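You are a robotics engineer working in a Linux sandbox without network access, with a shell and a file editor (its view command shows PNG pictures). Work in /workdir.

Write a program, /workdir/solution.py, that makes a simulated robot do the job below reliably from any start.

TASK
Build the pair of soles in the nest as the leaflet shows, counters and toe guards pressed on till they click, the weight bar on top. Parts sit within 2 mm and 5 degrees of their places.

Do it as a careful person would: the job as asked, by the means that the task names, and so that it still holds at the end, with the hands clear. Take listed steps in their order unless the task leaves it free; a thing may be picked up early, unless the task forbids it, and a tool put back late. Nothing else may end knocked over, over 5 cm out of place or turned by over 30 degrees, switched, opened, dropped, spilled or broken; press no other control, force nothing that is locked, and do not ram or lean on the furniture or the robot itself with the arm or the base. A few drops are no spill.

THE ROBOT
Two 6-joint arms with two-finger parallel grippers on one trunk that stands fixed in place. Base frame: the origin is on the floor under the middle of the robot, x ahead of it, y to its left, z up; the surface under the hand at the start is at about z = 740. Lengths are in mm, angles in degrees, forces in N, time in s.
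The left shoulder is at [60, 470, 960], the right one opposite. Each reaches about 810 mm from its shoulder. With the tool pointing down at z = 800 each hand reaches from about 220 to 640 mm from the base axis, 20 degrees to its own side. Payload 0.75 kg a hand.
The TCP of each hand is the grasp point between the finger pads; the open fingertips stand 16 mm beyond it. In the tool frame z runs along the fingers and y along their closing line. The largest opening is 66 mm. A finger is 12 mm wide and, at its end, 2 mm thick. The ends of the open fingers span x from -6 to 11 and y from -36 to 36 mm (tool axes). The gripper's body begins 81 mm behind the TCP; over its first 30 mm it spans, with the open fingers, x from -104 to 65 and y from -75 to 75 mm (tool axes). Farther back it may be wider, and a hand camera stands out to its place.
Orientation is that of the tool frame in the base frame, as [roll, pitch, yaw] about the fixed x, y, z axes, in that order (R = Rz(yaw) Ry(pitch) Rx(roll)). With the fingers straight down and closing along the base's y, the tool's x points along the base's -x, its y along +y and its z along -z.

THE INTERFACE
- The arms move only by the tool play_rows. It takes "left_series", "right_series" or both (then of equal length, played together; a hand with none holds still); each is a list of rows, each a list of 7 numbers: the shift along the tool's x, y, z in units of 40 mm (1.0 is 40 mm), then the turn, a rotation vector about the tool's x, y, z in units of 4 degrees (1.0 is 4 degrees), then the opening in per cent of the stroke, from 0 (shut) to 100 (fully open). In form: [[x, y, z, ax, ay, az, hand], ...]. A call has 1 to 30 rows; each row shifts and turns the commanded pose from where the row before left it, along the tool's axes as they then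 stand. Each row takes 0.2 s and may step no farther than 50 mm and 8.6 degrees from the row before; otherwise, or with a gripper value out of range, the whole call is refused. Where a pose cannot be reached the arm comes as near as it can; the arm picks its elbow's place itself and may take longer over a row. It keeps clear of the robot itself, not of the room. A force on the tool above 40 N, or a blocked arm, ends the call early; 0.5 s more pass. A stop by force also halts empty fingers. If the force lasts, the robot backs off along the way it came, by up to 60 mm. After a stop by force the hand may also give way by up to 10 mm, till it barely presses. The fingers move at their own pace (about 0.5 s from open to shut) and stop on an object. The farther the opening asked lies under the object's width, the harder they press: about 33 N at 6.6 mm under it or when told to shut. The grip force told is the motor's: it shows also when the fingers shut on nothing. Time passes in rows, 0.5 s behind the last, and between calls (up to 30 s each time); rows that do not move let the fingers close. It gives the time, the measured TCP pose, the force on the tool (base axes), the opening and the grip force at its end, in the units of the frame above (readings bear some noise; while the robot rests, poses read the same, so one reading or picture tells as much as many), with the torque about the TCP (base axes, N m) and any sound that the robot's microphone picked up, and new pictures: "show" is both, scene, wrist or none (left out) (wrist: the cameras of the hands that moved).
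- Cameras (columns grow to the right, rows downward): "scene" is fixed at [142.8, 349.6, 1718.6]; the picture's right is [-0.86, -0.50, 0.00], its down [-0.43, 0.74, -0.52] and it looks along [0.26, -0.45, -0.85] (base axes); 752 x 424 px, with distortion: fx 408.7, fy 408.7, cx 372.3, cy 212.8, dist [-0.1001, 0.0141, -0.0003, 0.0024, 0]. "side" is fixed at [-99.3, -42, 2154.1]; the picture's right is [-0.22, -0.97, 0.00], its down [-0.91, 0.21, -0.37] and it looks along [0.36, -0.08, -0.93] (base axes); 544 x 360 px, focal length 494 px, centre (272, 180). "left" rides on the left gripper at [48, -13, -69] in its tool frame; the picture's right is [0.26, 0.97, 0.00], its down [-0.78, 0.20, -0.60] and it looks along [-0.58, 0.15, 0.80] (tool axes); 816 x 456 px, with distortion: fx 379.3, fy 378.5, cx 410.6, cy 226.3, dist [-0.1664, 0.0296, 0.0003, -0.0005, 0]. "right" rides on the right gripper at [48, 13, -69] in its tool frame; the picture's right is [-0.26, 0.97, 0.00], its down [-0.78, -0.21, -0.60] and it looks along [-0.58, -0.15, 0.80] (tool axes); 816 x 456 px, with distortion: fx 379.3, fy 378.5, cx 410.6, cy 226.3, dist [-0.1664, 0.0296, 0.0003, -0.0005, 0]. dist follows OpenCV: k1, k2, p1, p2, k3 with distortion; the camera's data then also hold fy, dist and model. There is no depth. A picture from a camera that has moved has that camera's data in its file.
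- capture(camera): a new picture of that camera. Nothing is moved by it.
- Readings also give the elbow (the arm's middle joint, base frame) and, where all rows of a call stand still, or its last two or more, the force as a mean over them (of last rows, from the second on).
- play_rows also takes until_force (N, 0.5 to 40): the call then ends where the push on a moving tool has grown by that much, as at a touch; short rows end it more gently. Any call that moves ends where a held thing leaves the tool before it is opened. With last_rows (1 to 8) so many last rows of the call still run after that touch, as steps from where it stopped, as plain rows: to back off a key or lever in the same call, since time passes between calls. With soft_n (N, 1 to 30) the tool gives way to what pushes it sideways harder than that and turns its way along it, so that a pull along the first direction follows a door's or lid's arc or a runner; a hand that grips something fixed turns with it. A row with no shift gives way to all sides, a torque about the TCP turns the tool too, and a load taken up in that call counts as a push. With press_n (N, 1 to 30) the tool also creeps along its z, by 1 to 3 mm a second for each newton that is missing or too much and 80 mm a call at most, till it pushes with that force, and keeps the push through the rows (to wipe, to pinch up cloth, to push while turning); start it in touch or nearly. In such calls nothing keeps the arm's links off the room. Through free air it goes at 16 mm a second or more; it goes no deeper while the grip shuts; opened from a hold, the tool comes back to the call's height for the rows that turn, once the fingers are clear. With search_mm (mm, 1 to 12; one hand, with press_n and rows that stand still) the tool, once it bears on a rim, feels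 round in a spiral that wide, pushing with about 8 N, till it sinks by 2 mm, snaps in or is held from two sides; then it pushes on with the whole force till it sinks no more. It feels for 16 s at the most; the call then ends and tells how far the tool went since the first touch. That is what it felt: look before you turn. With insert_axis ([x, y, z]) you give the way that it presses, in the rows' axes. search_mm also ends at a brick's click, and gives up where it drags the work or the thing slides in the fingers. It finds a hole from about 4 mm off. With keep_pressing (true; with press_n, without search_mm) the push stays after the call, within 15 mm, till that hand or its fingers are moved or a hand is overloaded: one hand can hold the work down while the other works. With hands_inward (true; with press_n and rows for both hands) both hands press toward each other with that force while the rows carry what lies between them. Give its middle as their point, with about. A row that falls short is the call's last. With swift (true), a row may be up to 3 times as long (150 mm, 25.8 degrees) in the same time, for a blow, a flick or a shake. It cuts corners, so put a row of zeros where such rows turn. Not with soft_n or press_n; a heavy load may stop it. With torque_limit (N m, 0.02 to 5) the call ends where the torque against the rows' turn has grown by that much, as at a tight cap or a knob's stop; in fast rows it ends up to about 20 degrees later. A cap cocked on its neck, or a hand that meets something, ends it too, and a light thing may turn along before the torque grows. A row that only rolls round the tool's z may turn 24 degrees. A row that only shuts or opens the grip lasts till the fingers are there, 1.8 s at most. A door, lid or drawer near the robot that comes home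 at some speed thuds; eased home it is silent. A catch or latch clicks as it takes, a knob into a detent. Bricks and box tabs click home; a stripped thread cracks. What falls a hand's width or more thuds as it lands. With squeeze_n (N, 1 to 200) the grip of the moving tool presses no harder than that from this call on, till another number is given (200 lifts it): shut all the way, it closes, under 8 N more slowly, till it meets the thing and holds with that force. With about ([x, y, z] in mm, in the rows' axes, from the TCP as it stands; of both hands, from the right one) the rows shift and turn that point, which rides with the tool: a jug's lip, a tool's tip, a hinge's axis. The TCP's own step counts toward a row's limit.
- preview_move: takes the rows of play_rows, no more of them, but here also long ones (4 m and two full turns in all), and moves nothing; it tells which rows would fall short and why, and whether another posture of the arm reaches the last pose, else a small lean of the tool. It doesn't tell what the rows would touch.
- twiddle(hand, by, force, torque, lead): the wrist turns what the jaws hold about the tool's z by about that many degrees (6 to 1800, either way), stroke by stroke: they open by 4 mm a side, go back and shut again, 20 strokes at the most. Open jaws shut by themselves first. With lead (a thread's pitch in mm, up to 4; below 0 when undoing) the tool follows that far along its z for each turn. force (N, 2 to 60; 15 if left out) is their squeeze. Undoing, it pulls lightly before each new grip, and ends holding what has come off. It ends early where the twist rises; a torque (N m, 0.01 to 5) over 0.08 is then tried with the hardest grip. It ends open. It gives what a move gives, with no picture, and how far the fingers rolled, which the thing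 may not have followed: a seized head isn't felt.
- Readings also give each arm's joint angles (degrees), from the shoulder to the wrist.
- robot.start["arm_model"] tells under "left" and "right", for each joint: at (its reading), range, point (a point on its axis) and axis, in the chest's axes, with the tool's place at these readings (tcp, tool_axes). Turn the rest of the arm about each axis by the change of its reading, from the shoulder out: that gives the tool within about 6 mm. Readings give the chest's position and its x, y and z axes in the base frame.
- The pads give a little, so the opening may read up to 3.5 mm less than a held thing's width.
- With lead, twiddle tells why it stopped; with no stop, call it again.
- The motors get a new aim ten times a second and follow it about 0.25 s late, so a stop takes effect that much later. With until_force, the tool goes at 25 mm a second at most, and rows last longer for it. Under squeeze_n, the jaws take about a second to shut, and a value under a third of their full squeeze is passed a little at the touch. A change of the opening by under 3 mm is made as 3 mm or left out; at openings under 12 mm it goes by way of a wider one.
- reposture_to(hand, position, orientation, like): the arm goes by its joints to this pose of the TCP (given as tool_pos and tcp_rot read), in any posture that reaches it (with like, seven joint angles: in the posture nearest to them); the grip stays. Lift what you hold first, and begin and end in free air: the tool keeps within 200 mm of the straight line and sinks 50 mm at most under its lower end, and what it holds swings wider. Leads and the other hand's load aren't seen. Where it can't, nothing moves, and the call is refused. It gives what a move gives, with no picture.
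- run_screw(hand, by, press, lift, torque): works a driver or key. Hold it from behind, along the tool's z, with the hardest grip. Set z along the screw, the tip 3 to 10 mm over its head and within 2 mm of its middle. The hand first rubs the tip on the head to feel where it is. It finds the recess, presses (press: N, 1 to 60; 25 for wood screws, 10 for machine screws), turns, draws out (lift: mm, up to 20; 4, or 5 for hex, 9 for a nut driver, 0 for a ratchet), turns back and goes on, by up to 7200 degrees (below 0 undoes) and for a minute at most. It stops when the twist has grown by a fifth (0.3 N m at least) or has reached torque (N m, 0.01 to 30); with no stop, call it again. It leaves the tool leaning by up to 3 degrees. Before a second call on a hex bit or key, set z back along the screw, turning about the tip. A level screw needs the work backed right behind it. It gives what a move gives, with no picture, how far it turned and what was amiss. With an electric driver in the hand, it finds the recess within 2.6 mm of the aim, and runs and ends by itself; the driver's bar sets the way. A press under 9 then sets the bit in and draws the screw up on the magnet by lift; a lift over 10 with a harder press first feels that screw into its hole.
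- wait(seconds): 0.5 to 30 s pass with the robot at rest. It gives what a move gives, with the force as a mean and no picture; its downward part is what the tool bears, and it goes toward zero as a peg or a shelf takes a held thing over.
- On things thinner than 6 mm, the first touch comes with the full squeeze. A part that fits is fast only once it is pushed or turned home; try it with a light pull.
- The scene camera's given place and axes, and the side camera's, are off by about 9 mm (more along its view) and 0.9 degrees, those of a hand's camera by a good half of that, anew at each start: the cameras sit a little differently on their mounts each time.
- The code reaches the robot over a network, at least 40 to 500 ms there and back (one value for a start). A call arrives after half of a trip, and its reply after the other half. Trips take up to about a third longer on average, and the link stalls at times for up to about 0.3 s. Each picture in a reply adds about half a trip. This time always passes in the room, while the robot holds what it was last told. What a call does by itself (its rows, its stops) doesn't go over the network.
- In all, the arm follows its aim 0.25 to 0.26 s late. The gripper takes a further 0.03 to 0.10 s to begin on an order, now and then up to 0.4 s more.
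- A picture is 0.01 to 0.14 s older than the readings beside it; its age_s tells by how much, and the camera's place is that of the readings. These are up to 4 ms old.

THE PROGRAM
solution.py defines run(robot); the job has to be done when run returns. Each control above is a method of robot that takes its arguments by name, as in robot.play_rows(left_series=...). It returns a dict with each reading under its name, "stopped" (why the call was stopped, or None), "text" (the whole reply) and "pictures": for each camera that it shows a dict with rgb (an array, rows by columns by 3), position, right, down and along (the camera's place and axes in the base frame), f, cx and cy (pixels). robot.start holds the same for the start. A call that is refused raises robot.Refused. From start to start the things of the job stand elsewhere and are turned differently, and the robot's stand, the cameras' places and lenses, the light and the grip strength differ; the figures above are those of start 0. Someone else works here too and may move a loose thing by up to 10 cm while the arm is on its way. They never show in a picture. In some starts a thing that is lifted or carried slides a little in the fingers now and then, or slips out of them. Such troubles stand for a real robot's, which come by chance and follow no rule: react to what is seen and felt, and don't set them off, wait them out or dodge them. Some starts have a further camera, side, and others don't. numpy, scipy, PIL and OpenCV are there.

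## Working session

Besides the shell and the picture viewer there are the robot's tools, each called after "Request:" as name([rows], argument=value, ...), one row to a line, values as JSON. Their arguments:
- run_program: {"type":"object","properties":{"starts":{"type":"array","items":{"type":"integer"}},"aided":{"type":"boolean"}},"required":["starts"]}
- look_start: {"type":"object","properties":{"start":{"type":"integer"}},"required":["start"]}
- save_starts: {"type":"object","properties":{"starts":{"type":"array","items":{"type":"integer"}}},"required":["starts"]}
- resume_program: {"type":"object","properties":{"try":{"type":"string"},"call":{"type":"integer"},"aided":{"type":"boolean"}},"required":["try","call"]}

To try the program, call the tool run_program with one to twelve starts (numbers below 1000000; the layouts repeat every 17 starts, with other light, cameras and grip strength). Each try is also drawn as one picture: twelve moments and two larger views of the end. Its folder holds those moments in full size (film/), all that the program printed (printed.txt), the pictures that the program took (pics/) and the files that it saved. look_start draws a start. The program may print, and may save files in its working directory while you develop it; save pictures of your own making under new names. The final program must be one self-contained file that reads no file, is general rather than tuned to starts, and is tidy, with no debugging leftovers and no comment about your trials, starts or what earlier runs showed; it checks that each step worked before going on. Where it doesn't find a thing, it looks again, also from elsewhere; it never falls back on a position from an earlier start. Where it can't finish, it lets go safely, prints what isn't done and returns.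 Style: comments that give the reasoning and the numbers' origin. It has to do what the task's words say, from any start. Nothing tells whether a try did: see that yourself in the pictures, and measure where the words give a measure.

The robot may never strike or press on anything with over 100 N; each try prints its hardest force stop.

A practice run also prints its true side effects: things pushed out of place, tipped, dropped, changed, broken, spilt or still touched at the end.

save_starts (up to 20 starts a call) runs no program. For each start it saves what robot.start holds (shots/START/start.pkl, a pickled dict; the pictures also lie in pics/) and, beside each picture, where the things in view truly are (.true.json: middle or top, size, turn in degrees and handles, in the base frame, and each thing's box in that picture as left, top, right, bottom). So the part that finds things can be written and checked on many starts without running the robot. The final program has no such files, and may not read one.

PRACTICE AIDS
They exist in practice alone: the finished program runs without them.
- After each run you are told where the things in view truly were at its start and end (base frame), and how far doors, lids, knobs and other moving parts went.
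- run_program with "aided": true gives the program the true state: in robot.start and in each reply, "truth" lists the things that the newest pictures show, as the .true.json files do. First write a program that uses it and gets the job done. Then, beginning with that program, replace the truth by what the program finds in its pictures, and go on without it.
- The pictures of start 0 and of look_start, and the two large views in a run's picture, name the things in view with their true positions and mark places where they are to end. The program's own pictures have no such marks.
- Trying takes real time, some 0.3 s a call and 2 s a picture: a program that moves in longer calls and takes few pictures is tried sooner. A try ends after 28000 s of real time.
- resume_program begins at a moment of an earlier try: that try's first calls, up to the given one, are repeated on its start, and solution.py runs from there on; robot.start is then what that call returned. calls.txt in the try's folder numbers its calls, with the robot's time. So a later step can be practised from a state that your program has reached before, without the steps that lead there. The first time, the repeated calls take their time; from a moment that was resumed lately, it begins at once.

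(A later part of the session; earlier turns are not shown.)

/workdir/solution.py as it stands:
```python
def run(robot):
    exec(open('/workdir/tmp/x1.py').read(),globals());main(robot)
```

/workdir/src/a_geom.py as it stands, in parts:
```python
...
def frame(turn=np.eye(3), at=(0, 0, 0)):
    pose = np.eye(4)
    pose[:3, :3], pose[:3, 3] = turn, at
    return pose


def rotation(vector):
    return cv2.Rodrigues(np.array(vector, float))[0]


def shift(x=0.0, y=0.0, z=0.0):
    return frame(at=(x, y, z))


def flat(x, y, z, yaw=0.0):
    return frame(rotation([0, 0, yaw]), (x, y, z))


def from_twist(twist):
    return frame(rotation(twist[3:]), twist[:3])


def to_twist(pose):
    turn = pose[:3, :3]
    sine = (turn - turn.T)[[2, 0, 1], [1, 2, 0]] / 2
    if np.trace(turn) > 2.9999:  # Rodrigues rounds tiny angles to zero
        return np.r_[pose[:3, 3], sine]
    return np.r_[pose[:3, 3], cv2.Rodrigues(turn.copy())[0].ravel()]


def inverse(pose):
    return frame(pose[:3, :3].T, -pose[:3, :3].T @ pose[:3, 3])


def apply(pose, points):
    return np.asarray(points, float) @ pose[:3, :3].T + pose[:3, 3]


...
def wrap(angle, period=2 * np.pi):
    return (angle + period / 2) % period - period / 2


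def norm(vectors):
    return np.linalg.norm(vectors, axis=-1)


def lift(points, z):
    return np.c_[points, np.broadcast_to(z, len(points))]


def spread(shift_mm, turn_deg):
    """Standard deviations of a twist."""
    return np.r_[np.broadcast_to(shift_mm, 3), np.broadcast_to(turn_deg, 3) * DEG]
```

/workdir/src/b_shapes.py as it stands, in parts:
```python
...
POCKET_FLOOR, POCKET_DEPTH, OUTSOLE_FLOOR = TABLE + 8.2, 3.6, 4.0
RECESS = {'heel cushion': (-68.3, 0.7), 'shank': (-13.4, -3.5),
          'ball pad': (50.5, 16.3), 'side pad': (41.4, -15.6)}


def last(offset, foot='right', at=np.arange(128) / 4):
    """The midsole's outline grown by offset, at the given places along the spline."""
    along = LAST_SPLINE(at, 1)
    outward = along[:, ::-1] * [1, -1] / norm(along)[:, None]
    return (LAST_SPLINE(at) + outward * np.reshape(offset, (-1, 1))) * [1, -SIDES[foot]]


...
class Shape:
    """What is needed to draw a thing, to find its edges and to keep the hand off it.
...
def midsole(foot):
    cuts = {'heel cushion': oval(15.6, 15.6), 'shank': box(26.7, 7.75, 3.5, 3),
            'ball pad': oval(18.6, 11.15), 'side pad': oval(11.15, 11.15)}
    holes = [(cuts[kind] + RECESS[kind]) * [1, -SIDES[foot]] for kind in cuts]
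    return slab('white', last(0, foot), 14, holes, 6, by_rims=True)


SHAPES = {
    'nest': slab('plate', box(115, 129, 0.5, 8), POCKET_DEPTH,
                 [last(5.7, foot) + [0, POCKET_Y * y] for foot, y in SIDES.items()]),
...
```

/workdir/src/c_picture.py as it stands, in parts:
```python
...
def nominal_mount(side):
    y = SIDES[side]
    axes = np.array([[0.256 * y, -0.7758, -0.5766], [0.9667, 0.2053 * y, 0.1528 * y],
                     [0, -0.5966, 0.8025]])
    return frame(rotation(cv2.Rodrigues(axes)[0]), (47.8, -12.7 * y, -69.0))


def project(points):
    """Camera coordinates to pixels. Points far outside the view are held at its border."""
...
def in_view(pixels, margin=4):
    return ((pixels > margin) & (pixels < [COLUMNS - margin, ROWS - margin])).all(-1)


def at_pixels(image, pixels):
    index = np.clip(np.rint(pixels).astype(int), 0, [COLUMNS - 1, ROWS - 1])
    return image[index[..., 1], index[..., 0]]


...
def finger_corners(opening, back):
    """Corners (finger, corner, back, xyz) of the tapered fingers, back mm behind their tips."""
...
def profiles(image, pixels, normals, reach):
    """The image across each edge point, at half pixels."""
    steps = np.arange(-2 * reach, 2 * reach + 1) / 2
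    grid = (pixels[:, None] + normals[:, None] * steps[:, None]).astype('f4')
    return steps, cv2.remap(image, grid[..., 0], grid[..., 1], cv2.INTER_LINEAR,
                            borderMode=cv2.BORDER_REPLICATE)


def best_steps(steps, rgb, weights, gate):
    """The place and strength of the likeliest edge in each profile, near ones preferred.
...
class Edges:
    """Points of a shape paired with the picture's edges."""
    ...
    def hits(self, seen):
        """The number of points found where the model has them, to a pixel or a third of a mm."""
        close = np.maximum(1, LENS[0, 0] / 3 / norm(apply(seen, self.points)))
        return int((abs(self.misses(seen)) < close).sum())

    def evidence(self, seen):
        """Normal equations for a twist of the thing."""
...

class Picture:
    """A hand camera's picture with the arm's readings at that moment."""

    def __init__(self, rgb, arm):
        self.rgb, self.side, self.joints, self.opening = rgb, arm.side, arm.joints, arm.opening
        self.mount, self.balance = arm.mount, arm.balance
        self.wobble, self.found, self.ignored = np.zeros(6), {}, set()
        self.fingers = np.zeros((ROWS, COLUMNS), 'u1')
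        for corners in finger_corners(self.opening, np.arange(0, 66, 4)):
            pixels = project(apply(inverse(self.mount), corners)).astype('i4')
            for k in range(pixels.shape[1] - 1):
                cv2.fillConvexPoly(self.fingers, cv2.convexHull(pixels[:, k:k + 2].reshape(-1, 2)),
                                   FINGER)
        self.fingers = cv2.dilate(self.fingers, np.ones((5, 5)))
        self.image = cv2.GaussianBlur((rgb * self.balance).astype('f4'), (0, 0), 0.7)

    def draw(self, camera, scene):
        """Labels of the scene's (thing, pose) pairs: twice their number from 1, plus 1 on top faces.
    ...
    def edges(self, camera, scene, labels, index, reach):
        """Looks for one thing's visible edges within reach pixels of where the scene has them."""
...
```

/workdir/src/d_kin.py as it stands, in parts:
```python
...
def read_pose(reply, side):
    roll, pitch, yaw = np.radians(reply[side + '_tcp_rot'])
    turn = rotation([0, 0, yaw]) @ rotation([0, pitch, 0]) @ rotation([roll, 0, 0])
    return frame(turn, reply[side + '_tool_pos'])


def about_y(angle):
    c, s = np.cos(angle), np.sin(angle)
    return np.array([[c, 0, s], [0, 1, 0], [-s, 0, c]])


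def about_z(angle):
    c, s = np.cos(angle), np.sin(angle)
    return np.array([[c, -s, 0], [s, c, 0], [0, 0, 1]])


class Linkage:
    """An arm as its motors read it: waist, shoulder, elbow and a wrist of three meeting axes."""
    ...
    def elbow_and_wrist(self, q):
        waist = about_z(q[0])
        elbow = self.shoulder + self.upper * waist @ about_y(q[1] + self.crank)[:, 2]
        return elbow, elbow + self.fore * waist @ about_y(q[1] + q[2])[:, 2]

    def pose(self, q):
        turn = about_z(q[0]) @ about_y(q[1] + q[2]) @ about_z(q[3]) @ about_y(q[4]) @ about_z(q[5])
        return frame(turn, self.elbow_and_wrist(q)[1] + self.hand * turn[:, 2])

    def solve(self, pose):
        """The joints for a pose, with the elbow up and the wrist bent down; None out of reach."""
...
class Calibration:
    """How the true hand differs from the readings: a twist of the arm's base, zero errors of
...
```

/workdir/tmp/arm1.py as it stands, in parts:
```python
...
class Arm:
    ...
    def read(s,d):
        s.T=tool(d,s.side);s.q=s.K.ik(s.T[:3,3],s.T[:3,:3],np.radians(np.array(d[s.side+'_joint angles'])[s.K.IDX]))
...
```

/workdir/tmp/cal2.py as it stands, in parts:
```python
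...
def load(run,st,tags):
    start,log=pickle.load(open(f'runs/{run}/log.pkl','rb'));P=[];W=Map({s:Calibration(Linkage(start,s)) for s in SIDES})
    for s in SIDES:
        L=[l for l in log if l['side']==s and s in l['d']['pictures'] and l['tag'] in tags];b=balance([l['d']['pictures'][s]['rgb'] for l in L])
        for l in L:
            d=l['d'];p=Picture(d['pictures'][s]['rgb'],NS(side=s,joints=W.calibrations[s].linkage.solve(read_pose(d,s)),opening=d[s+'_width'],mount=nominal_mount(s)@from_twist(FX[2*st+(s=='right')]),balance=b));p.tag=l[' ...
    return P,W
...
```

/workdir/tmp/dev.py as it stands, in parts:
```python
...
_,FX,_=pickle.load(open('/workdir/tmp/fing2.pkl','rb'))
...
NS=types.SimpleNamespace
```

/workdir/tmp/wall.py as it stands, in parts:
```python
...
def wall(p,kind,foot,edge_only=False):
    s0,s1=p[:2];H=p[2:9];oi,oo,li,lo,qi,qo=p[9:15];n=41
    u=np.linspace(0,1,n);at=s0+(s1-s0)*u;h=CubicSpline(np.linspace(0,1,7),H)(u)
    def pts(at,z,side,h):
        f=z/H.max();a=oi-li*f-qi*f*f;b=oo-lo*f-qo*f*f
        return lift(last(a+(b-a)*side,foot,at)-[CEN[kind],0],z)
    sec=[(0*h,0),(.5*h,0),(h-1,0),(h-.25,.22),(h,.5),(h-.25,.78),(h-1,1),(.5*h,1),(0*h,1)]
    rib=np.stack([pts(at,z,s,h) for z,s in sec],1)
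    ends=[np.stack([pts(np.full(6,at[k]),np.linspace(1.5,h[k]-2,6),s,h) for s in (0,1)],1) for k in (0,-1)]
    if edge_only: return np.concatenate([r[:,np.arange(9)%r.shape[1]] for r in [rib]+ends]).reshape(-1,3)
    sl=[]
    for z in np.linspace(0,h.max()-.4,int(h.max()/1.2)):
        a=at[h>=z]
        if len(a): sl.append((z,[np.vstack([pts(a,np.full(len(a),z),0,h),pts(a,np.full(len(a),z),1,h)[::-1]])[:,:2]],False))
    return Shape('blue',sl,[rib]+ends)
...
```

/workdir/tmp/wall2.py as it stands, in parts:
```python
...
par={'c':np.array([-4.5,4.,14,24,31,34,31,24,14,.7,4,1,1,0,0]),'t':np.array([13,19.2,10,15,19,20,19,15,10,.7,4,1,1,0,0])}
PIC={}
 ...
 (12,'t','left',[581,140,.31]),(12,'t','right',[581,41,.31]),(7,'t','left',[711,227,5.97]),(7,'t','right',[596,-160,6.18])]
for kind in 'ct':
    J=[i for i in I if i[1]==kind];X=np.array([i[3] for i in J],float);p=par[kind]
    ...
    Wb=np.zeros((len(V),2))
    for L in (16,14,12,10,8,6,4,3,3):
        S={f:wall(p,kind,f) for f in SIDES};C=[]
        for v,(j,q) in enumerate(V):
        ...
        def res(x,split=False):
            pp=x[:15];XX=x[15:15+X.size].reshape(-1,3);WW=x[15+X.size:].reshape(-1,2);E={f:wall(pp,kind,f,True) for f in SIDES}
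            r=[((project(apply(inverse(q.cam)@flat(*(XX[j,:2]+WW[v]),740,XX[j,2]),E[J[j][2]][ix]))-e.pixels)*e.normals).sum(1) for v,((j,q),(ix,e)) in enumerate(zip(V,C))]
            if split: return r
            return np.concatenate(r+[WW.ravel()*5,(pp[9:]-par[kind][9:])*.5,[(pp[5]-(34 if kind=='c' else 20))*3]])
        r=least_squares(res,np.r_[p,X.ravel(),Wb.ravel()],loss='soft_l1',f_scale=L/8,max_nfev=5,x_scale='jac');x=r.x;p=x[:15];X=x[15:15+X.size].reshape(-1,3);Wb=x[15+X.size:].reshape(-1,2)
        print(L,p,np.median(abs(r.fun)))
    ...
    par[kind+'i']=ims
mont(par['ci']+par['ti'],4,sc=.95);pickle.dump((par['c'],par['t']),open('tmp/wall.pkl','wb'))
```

View /workdir/tmp/a.png

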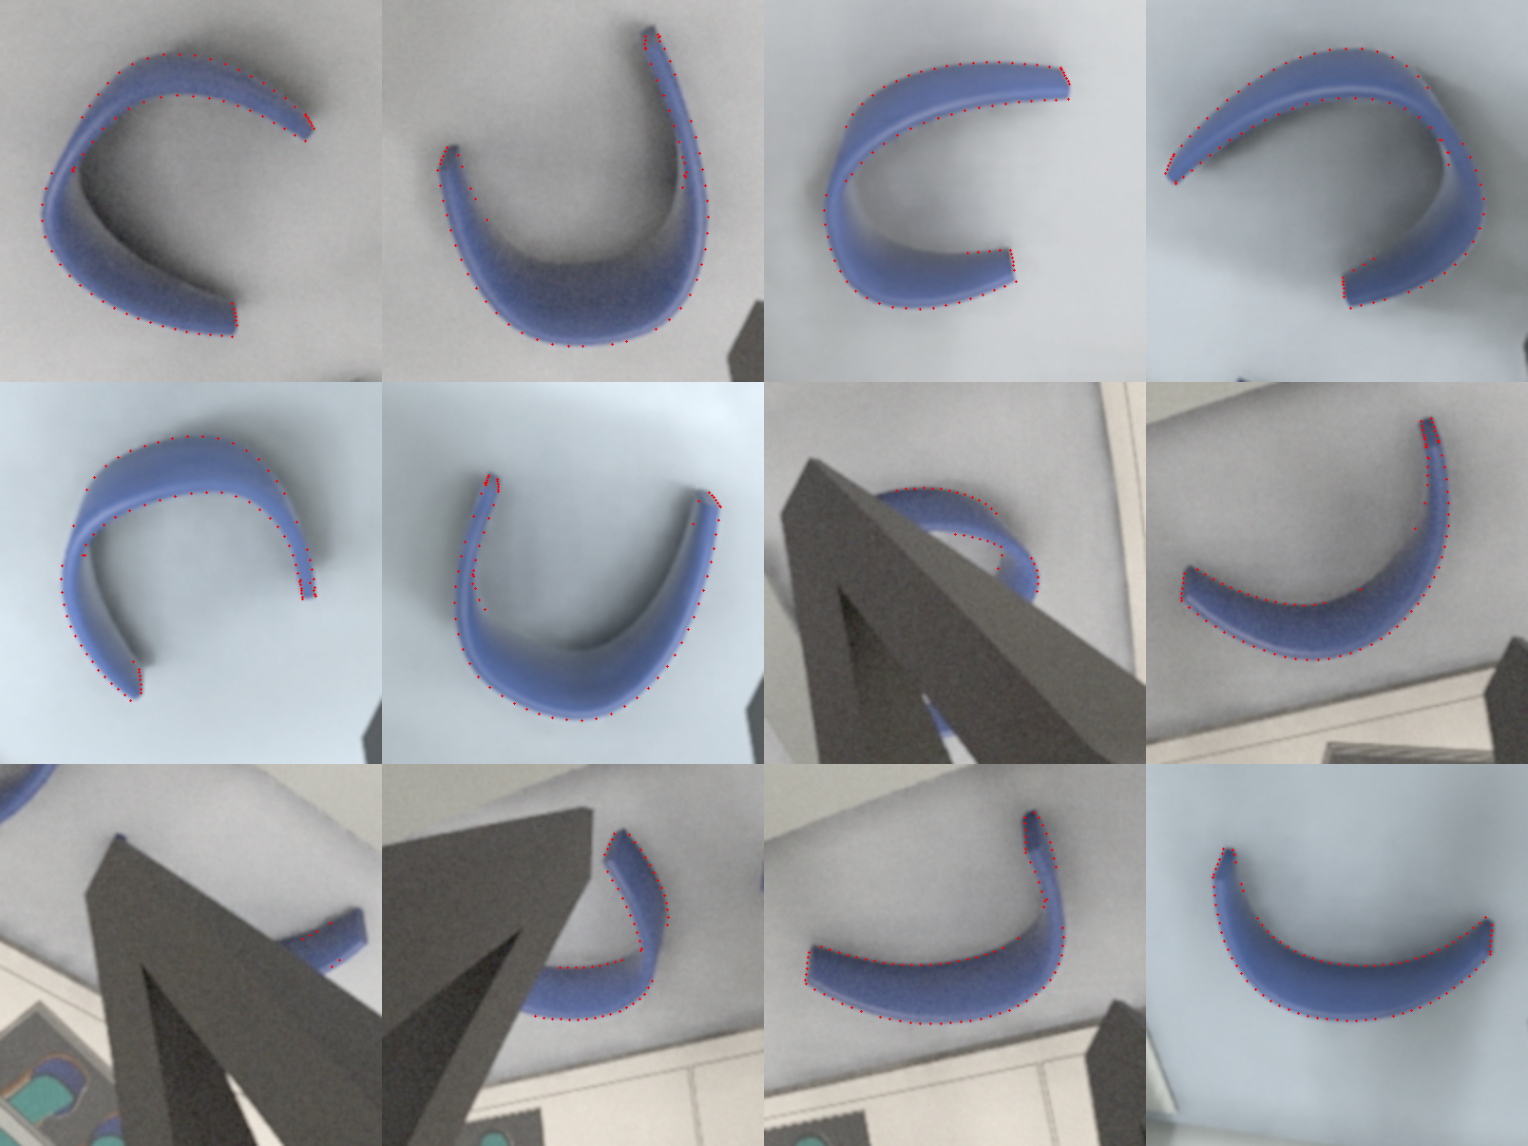

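```bash
cd /workdir; sed -i 's/sec=\[(0\*h,0),(.5\*h,0),(h-1,0)/sec=[(h-3,0),(h-2,0),(h-1,0)/' tmp/wall.py
sed -i "s/par={'c':np.array(\[-4.5.*/par={'c':np.array([-5.02,3.78,15.3,23.8,30.2,34,32,24.9,15.3,1,4.5,0,0,0,0]),'t':np.array([12.27,19.41,13.4,17.5,19.7,20.5,20.1,17.4,13.6,1,4.5,0,0,0,0])}/; s/(pp\[9:\]-par\[kind\]\[9:\])\*.5/(pp[9:]-par[kind][9:])*[.1,.1,30,30,30,30]/; s/(16,14,12,10,8,6,4,3,3)/(16,12,8,8,6,6,4,4,3,3,3)/; s/max_nfev=5/max_nfev=12/; s/wall(p,kind,f) for f/wall(p,kind,f) for f/" tmp/wall2.py
sed -i 's/f=z\/H.max()/f=z\/30/' tmp/wall.py
python tmp/wall2.py | grep -v '^1[26]\|^8\|^6'
cat > tmp/wall3.py <<'E'
exec(open('/workdir/tmp/wall2.py').read().split("for kind in 'ct'")[0])
par['c'],par['t']=pickle.load(open('tmp/wall.pkl','rb'))
for st,kind,f0,v in I:
  out=[]
  for foot in SIDES:
    sh=wall(par[kind],kind,foot);V=[q for q in PIC[st] if in_view(project(apply(inverse(q.cam),[*v[:2],750])),50) and norm(q.cam[:3,3]-[*v[:2],750])<230];best=0
    for da in (-.3,-.15,0,.15,.3):
      M=flat(v[0],v[1],740,v[2]+da)
      for L in (16,12,8,6,4,3):
        E=[]
        for q in V: sc=[(NS(shape=sh),M)];E.append(q.edges(q.cam,sc,q.draw(q.cam,sc),0,L))
        for _ in range(2):
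            A=np.diag([1e-2,1e-2,1e4,1e8,1e8,1]);b=np.zeros(6)
            for q,e in zip(V,E):
                if len(e.points)>5: a,c=e.evidence(inverse(q.cam)@M);A=A+a;b=b+c
            M=M@from_twist(-np.linalg.solve(A,b))
      best=max(best,sum(e.hits(inverse(q.cam)@M) for q,e in zip(V,E))/sum(e.expected for e in E))
    out.append(round(best,2))
  print(st,kind,f0,out)
E
python tmp/wall3.py
```

```text
4 [-5.01  3.77 15.16 23.92 30.29 34.09 32.   24.84 15.28  1.2   4.53  0.01 -0.05  0.02 -0.02] 0.2106628081710027
4 [-5.01  3.77 15.13 23.92 30.27 34.07 32.   24.86 15.21  1.19  4.54  0.01 -0.04  0.01 -0.02] 0.20176051456689414
3 [-5.01  3.77 15.12 23.89 30.26 34.07 32.02 24.86 15.24  1.18  4.53  0.01 -0.06  0.01 -0.02] 0.19849391874950983
3 [-5.01  3.77 15.1  23.87 30.26 34.04 32.   24.82 15.25  1.19  4.54  0.01 -0.06  0.01 -0.01] 0.2073416896763355
3 [-5.01  3.77 15.11 23.88 30.25 34.05 32.01 24.85 15.22  1.18  4.54  0.   -0.07  0.01 -0.02] 0.2013346344111613
[0.24, 0.17, 0.19, 0.2, 0.22] [[ 518.52  247.47    5.12]
 [ 559.38 -213.3     1.89]
 [ 507.28  203.89    4.01]
 [ 561.83  203.43    4.5 ]
 [ 487.5  -290.75    3.23]]
bbox [61.64 58.59 34.15] [-30.23 -29.61   0.  ] [31.41 28.98 34.15]
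4 [12.29 19.26 13.03 17.23 19.82 21.11 20.2  17.07 13.09  1.28  4.74 -0.   -0.02 -0.   -0.  ] 0.20860507354314298
4 [12.29 19.25 12.96 17.24 19.81 21.11 20.2  17.04 13.14  1.29  4.76 -0.   -0.02 -0.   -0.  ] 0.21257060568755945
3 [12.29 19.25 13.01 17.22 19.82 21.1  20.19 17.05 13.12  1.28  4.74  0.   -0.01 -0.   -0.  ] 0.20882942784599523
3 [12.28 19.26 12.97 17.25 19.81 21.1  20.19 17.04 13.11  1.28  4.74  0.   -0.01 -0.   -0.  ] 0.2027572800943071
3 [12.29 19.25 13.01 17.24 19.83 21.11 20.19 17.06 13.09  1.28  4.74 -0.   -0.01 -0.   -0.  ] 0.20566000627518063
[0.2, 0.22, 0.17, 0.23] [[ 580.87  138.16    0.26]
 [ 580.42   40.46    0.36]
 [ 710.77  228.17    5.99]
 [ 593.28 -158.8     6.29]]
bbox [38.76 73.71 21.13] [-18.45 -36.55   0.  ] [20.31 37.16 21.13]
12 c left [0.92, 0.27]
12 c right [0.26, 0.97]
6 c left [0.96, 0.25]
7 c left [0.91, 0.29]
7 c right [0.28, 0.94]
12 t left [0.88, 0.35]
12 t right [0.33, 0.95]
7 t left [0.94, 0.44]
7 t right [0.32, 0.93]
```

```bash
cd /workdir; df -h . | tail -1; head -5 runs/005_start12/calls.txt | cut -c1-300; ls runs/005_start12/pics | head -14 | tr '\n' ' '; python - <<'E'
import re
s=open('src/b_shapes.py').read()
s=s.replace("""RECESS = {'heel cushion': (-68.3, 0.7), 'shank': (-13.4, -3.5),
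          'ball pad': (50.5, 16.3), 'side pad': (41.4, -15.6)}
""","""RECESS = {'heel cushion': (-68.3, 0.7), 'shank': (-13.4, -3.5),
          'ball pad': (50.5, 16.3), 'side pad': (41.4, -15.6)}
# Walls: x of their origin on the sole, their ends along the spline, their heights end to end.
WALLS = {'heel counter': (-70, (-5.01, 3.77), (15.1, 23.9, 30.25, 34.05, 32.0, 24.85, 15.2)),
         'toe guard': (80, (12.29, 19.25), (13.0, 17.2, 19.8, 21.1, 20.2, 17.05, 13.1))}
""")
s=s.replace("""SHAPES = {
    'nest'""","""def wall_point(kind, foot, along, across, z):
    \"\"\"Points of a wall, from 0 to 1 along it and across it; z is a function of its height there.\"\"\"
    origin, ends, heights = WALLS[kind]
    height = CubicSpline(np.linspace(0, 1, len(heights)), heights)(along)
    return lift(last(1.2 + 3.4 * across, foot, np.interp(along, (0, 1), ends)) - [origin, 0],
                z(height))


def wall(kind, foot):
    \"\"\"A heel counter or toe guard: 3.4 mm thick, round on top, 1.2 mm clear of the midsole.

    The inner face mirrors the table, so its lower edge can't be seen and is left out.
    \"\"\"
    along = np.linspace(0, 1, 41)
    section = [(0, 1), (0.22, 0.25), (0.5, 0), (0.78, 0.25), (1, 1), (1, np.inf)]
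    ribs = [np.stack([wall_point(kind, foot, along, across, lambda h: np.maximum(h - down, 0))
                      for across, down in section], 1)]
    ribs += [np.stack([wall_point(kind, foot, np.full(6, end), across,
                                  lambda h: np.linspace(1.5, h[0] - 2, 6)) for across in (0, 1)], 1)
             for end in (0, 1)]
    inner, top, outer = ribs[0][:, 0, :2], ribs[0][:, 2, 2], ribs[0][:, 4, :2]
    slices = [(z, [np.vstack([inner[top >= z], outer[top >= z][::-1]])], False)
              for z in np.linspace(0, top.max() - 0.4, int(top.max() / 1.2))]
    return Shape('blue', slices, ribs)


SHAPES = {
    'nest'""")
s+="""    SHAPES.update({f'{_foot} {kind}': wall(kind, _foot) for kind in WALLS})
"""
open('src/b_shapes.py','w').write(s)
E
cat > tmp/t.py <<'E'
UPTO='e';exec(open('/workdir/tmp/dev.py').read())
S=pickle.load(open('shots/0/start.pkl','rb'));K=Linkage(S,'left');print(K.upper,K.fore,K.hand,K.crank/DEG,K.low/DEG,K.high/DEG,K.shoulder)
print({k:len(v.cloud) for k,v in SHAPES.items()})
for i in range(17):
    S=pickle.load(open(f'shots/{i}/start.pkl','rb'));print(i,S['left_tool_pos'],S['right_tool_pos'],S['chest position'])
E
python tmp/t.py
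```

```text
/dev/vda        252G  2.0G   80G   3% /
1 3.2 s play_rows
2 5.3 s play_rows
3 7.8 s play_rows
4 10.3 s play_rows
5 12.8 s play_rows
000_left.json 000_left.png 000_right.json 000_right.png 000_scene.json 000_scene.png 000_side.json 000_side.png 002_left.json 002_left.png 004_left.json 004_left.png 005_left.json 005_left.png 305.8659346838088 299.9448782693247 199.82127013909206 11.221221455625242 [-175. -104.    2. -175. -105. -175.] [175.  70. 178. 175. 126. 175.] [ 60.1 470.1 960. ]
{'nest': 1568, 'pin': 330, 'weight bar': 1458, 'shank': 280, 'heel cushion': 280, 'ball pad': 280, 'side pad': 280, 'left outsole': 1664, 'left midsole': 2300, 'left insole': 512, 'left heel counter': 1796, 'left toe guard': 1190, 'right outsole': 1664, 'right midsole': 2300, 'right insole': 512, 'right heel counter': 1796, 'right toe guard': 1190}
0 [352.2, 38.7, 971.2] [350.9, -396.9, 1055.9] [0.1, 0.1, 960.0]
1 [351.0, 43.0, 971.0] [436.6, -382.3, 1005.3] [-0.1, -0.0, 960.0]
2 [341.5, 92.3, 972.4] [343.4, -279.3, 1007.3] [-0.0, 0.0, 960.0]
3 [287.7, 36.8, 1047.1] [415.1, -274.1, 1013.9] [-0.1, 0.1, 960.0]
4 [379.2, 177.6, 1007.7] [280.0, -74.3, 1047.3] [-0.0, 0.0, 959.8]
5 [351.7, 39.4, 1008.0] [406.6, -388.0, 1080.5] [-0.1, -0.0, 959.9]
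6 [363.8, 206.8, 1035.3] [335.1, -115.1, 1041.9] [-0.1, -0.0, 960.0]
7 [330.8, 126.2, 1036.0] [267.7, -112.5, 1084.3] [-0.0, -0.2, 960.1]
8 [346.0, 74.3, 971.7] [382.4, -285.1, 1017.1] [0.1, 0.2, 960.1]
9 [289.2, -15.2, 970.9] [335.7, -289.6, 1053.1] [-0.1, -0.2, 960.0]
10 [290.0, 4.1, 1036.2] [372.3, -312.1, 1007.7] [0.0, 0.1, 960.0]
11 [260.4, 127.5, 1092.2] [312.8, -166.2, 1055.6] [0.2, 0.0, 959.9]
12 [376.6, 260.9, 1073.9] [348.7, -61.0, 971.1] [-0.1, -0.1, 960.1]
13 [340.1, 97.6, 1003.2] [322.7, -146.3, 1064.9] [0.1, 0.2, 959.9]
14 [353.9, 4.2, 970.0] [281.3, -345.1, 1094.3] [0.0, 0.0, 959.9]
15 [394.7, 138.5, 971.7] [348.0, -231.6, 1025.0] [0.1, -0.2, 959.9]
16 [398.3, 228.8, 994.0] [277.7, -84.4, 1079.7] [0.1, -0.0, 959.9]
```

```bash
cd /workdir; python - <<'E'
s=open('src/c_picture.py').read()
s=s.replace('''class Picture:
    """A hand camera's picture with the arm's readings at that moment."""

    def __init__(self, rgb, arm):
        self.rgb, self.side, self.joints, self.opening = rgb, arm.side, arm.joints, arm.opening
        self.mount, self.balance = arm.mount, arm.balance
''','''def white_balance(images):
    """The gains that turn the commonest colour, the table's, to grey."""
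    pixels = np.vstack([rgb[::4, ::4].reshape(-1, 3) for rgb in images]).astype('f4')
    pixels = pixels[(pixels.min(1) > 50) & (pixels.max(1) < 240)]
    chroma = np.log(pixels[:, ::2] / pixels[:, 1:2])
    common = np.median(chroma, 0)
    for radius in (0.2, 0.1, 0.05, 0.05):
        common = np.median(chroma[norm(chroma - common) < radius], 0)
    return np.exp([-common[0], 0, -common[1]]).astype('f4')


def find_mount(side, opening, images):
    """The camera's place on the hand, from the outline of the open fingers.

    In the median of several pictures the room blurs away and the fingers stay sharp.
    """
    image = cv2.GaussianBlur(np.median(images, 0).astype('f4'), (0, 0), 0.7)
    lines, outward = [], []
    for sign, finger in zip((-1, 1), finger_corners(opening, np.linspace(0, 36, 19))):
        lines += [finger[0, 1:], finger[2, 1:], np.linspace(*finger[:2, 0], 10)[1:-1]]
        outward += [(-1, 0, 0)] * 18 + [(1, sign, 0)] * 18 + [(0, 0, 1)] * 8
    points, along = np.vstack(lines), np.vstack([np.gradient(line, axis=0) for line in lines])

    def outline(seen):
        pixels = project(apply(seen, points))
        normals = (project(apply(seen, points + along / 100)) - pixels)[:, ::-1] * [1, -1]
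        out = project(apply(seen, points + np.divide(outward, 100))) - pixels
        return pixels, normals * (np.sign((normals * out).sum(1)) / norm(normals))[:, None]

    nominal = inverse(nominal_mount(side))
    grid = np.mgrid[-12:13, -12:13, -26:27:2].reshape(3, -1).T  # some 4 times the mounts' scatter
    pixels, normals = project(apply(nominal, points) + grid[:, None]), outline(nominal)[1]
    log = np.log(image.mean(2) + 10)
    contrast = at_pixels(log, pixels + 5 * normals) - at_pixels(log, pixels - 5 * normals)
    seen = shift(*grid[contrast.clip(-0.5, 0.8).sum(1).argmax()]) @ nominal
    prior = np.diag(spread(8, 0.35) ** -2)
    for reach in (12, 8, 5, 3, 3):
        pixels, normals = outline(seen)
        place, strength = best_steps(*profiles(image, pixels, normals, reach + 3), -0.57,
                                     np.ones((len(points), 4 * reach + 1)))
        found = (strength > 6) & in_view(pixels)
        edges = Edges(points[found], (pixels + normals * place[:, None])[found], normals[found],
                      len(points), reach)
        for _ in range(3):
            weight, pull = edges.evidence(seen)
            pull = pull + prior @ to_twist(inverse(nominal) @ seen)
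            seen = seen @ from_twist(-np.linalg.solve(weight + prior, pull))
    return inverse(seen)


class Picture:
    """A hand camera's picture with the arm's readings at that moment."""

    def __init__(self, arm, rgb, joints, opening):
        self.side, self.mount, self.joints, self.opening = arm.side, arm.mount, joints, opening
''')
s=s.replace("(rgb * self.balance)","(rgb * arm.balance)")
open('src/c_picture.py','w').write(s)
E
cat > src/f_arm.py <<'E'

# ---------------------------------------------------------------- an arm

STROKE = 66.0
DOWN = np.diag([-1.0, 1, -1])


class Setback(Exception):
    """A step did not work out; the part is looked for and tried anew."""


def hand_pose(at, heading=0.0, pitch=0.0):
    """The hand with its fingers down, closing along a level line, and leaning about that line.

    At heading 0 the camera looks ahead, and a positive pitch points the fingers ahead too.
    """
    return frame(about_z(heading) @ DOWN @ about_y(-pitch), at)


def heading_of(hand):
    return np.arctan2(-hand[0, 1], hand[1, 1])


def raised(pose, height):
    return shift(z=height) @ pose


class Arm:
    """Moves one arm through poses of the map, and takes its pictures.

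    Friction leaves the joints short of their aim, by 2 degrees at the shoulder. The arm lands
    alike, to half a mm, only when it comes down, so every exact move ends with a descent. There the
    aim is set to the reading, and on the way up the shoulder is sent ahead by its lag.
    """

    def __init__(self, robot, side):
        self.robot, self.side, self.linkage = robot, side, Linkage(robot.start, side)
        self.calibration = Calibration(self.linkage)
        self.mount, self.balance = nominal_mount(side), np.ones(3, 'f4')
        self.grip = STROKE  # the opening last asked for
        self.read(robot.start)
        self.trust_reading()

    def read(self, reply):
        self.reading, self.reply = read_pose(reply, self.side), reply
        self.joints = self.linkage.solve(self.reading)
        self.opening, self.force = reply[self.side + '_width'], reply[self.side + '_force']

    def trust_reading(self):
        self.aim, self.command = self.joints, self.reading

    @property
    def hand(self):
        return self.calibration.hand(self.joints)

    def bearing(self, hand):
        return np.arctan2(*(hand[:3, 3] - self.linkage.shoulder)[1::-1])

    def solve(self, hand, spare=8 * DEG):
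        """The joints for a pose, or None unless each has some range to spare.

        A nearly straight elbow is avoided too, since the arm can't correct outward from there.
        """
        joints = self.calibration.joints(hand)
        if (joints is None or joints[2] - self.linkage.crank < 2.5 * spare
                or (joints < self.linkage.low + spare).any()
                or (joints > self.linkage.high - spare).any()):
            return None
        return joints

    def between(self, start, end, pace):
        """Poses along a straight line, at most pace mm and 6 degrees apart.

        The hand turns the way round that the wrist's range allows, and a held part stays level.
        """
        first, last_ = (self.bearing(p) + wrap(heading_of(p) - self.bearing(p)) for p in (start, end))
        lean = about_z(-first) @ start[:3, :3]
        change = to_twist(frame(lean.T @ about_z(-last_) @ end[:3, :3]))[3:]
        way = end[:3, 3] - start[:3, 3]
        count = int(max(norm(way) / pace, np.hypot(last_ - first, norm(change)) / (6 * DEG))) + 1
        return [frame(about_z(first + t * (last_ - first)) @ lean @ rotation(t * change),
                      start[:3, 3] + t * way) for t in np.arange(1, count + 1) / count]

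    def line(self, hands, pace=30):
        """Poses from the present aim through these ones."""
        corners = [self.calibration.hand(self.aim), *hands]
        return [pose for a, b in zip(corners, corners[1:]) for pose in self.between(a, b, pace)]

    def lag(self, joints):
        """How far the shoulder stays behind on the way up; it grows with the arm's leverage."""
        wrist = self.linkage.elbow_and_wrist(joints)[1] - self.linkage.shoulder
        return np.array([0, 1, 0, 0, 0, 0]) * np.interp(norm(wrist[:2]), (250, 600), (0.7, 1.8)) * DEG

    def play(self, travel=(), descent=(), grip=None, show=False, **options):
        """Plays the poses of travel and then those of descent. Gives the reason of a stop."""
        aims = [self.solve(hand, 0.0) for hand in (*travel, *descent)]
        if any(aim is None for aim in aims):
            raise Setback('a pose is out of reach')
        self.grip = self.grip if grip is None else grip
        steps = []  # a row each, with the aim and the command at its end
        command = self.command
        for k, aim in enumerate(aims):
            goal = self.linkage.pose(aim - self.lag(aim) * (k < len(travel)))
            whole = to_twist(inverse(command) @ goal)
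            for left in range(int(max(norm(whole[:3]) / 49, norm(whole[3:]) / (8.5 * DEG))) + 1, 0, -1):
                step = to_twist(inverse(command) @ goal) / left
                command = command @ from_twist(step)
                steps.append((step / spread(40, 4), aim, command))
        steps = steps or [(np.zeros(6), self.aim, command)]
        for first in range(0, len(steps), 30):
            rows = [[*map(float, step[0]), min(100.0, float(100 * self.grip / STROKE))]
                    for step in steps[first:first + 30]]
            pictured = {'show': 'wrist'} if show and first + 30 >= len(steps) else {}
            self.read(self.robot.play_rows(**{self.side + '_series': rows}, **pictured, **options))
            if self.reply['stopped']:
                self.trust_reading()
                return self.reply['stopped']
        _, self.aim, self.command = steps[-1]
        return None

    def move(self, *hands, pace=30, grip=None):
        """Moves through free air."""
        stop = self.play(self.line(hands, pace), grip=grip)
        if stop:
            raise Setback(stop)

    def land(self, *hands, drop=20, pace=30, grip=None, show=False):
        """Moves through free air, and comes down on the last pose from drop mm above it."""
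        descent = [raised(hands[-1], drop * share) for share in (0.8, 0.45, 0.15, 0, 0)]
        stop = self.play(self.line([*hands[:-1], raised(hands[-1], drop)], pace), descent, grip, show)
        if stop:
            raise Setback(stop)
        self.trust_reading()

    def snapshot(self):
        """The newest picture with the readings that go with it."""
        pictures = self.reply.get('pictures') or {}
        if self.side not in pictures:
            pictures = self.robot.capture(camera=self.side)['pictures']
        return pictures[self.side]['rgb'], self.joints, self.opening
E
cat > tmp/logger.py <<'E'

import sys,pickle,time,os,traceback
np.set_printoptions(precision=2,suppress=True,linewidth=200)
class Logged:
    def __init__(s,robot):
        s.r=robot;s.start=robot.start;s.Refused=robot.Refused;s.log=[];s.n=0
    def __getattr__(s,name):
        if name.startswith('__') or name=='r': raise AttributeError(name)
        def f(**kw):
            d=getattr(s.r,name)(**kw);s.n+=1
            s.log.append((name,kw,{k:(v if k!='pictures' else {c:s.n for c in v}) for k,v in d.items()}));return d
        return f
def run(robot):
    R=Logged(robot);sys.stdout=open('out.txt','w',buffering=1)
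    try: main(R)
    except Exception: traceback.print_exc(file=sys.stdout);sys.stdout=sys.__stdout__;print(traceback.format_exc()[-600:])
    finally:
        pickle.dump(({k:v for k,v in robot.start.items() if k!='pictures'},R.log),open('log.pkl','wb'));sys.stdout=sys.__stdout__
E
cat > build.py <<'E'
import sys,glob
s='\n'.join(open(f).read() for f in sorted(glob.glob('/workdir/src/[a-z]_*.py')))
if len(sys.argv)>1: s=s.replace('def run(robot)','def real_run(robot)')+open('/workdir/tmp/logger.py').read()+open(sys.argv[1]).read()
open('/workdir/solution.py','w').write(s)
E
cat > tmp/x2.py <<'E'
SURVEY=((290,-20,-20,0),(330,110,35,0),(270,190,0,-10),(300,390,20,-10),(310,570,0,-10),(490,500,0,0),(500,330,-15,0),(450,170,-10,10),(420,40,-25,15))
def main(robot):
    arms={s:Arm(robot,s) for s in SIDES};out={}
    for s,a in arms.items():
        a.move(raised(a.hand,max(0,1000-a.hand[2,3])),hand_pose((330,520*SIDES[s],1000)))
    for s,a in arms.items():
        y=SIDES[s];out[s]=[]
        for x,yy,h,p in SURVEY:
            M=hand_pose((x,yy*y,940),h*DEG*y,p*DEG);a.land(M,show=True);out[s].append(a.snapshot());print(s,(a.hand-M)[:3,3],a.reply['time_s'])
        a.move(hand_pose((330,520*SIDES[s],1000)))
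    pickle.dump(out,open('survey.pkl','wb'))
E
python build.py tmp/x2.py
cat > tmp/t.py <<'E'
UPTO='f';exec(open('/workdir/tmp/dev.py').read());exec(open('tmp/x2.py').read())
S=pickle.load(open('shots/0/start.pkl','rb'));a=Arm(NS(start=S),'left')
for x,yy,h,p in SURVEY:
    q=a.solve(hand_pose((x,yy,960),h*DEG,p*DEG));print(q if q is None else q/DEG)
for st in (12,6):
  L=pickle.load(open(f'tmp/cal{st}.pkl','rb'))
  for s in SIDES:
    t0=time.time();M=find_mount(s,66,[l['rgb'] for l in L if l['side']==s][:9]);print(to_twist(inverse(nominal_mount(s)@from_twist(FX[2*st+(s=='right')]))@M)/spread(1,1),time.time()-t0)
E
python tmp/t.py
```

```text
[-64.87  40.97  46.68   0.    92.35 -44.87]
[-53.15  19.6   82.49   0.    77.91 -88.15]
[-48.87   5.46 103.26  -7.68  78.01 -46.83]
[-14.06 -10.94 122.26  -5.73  77.05 -32.36]
[ 19.34  -7.11 118.28   3.37  78.3   18.39]
[ 3.98 15.98 87.95  0.   76.07  3.98]
[-17.67  21.89  78.95   0.    79.17  -2.67]
[-39.58  21.98  79.39   5.23  69.99 -31.  ]
[-52.52  33.56  61.04   7.22  72.16 -28.94]
[ 0.3   0.14 -0.41 -0.06 -0.13  0.01] 0.2453622817993164
[ 0.19 -0.06 -0.39 -0.14 -0.05  0.03] 0.12478113174438477
[ 0.42  0.16 -0.38 -0.04 -0.18 -0.01] 0.14489364624023438
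[-0.03  0.04 -0.2  -0.03  0.07 -0.  ] 0.1291522979736328
```

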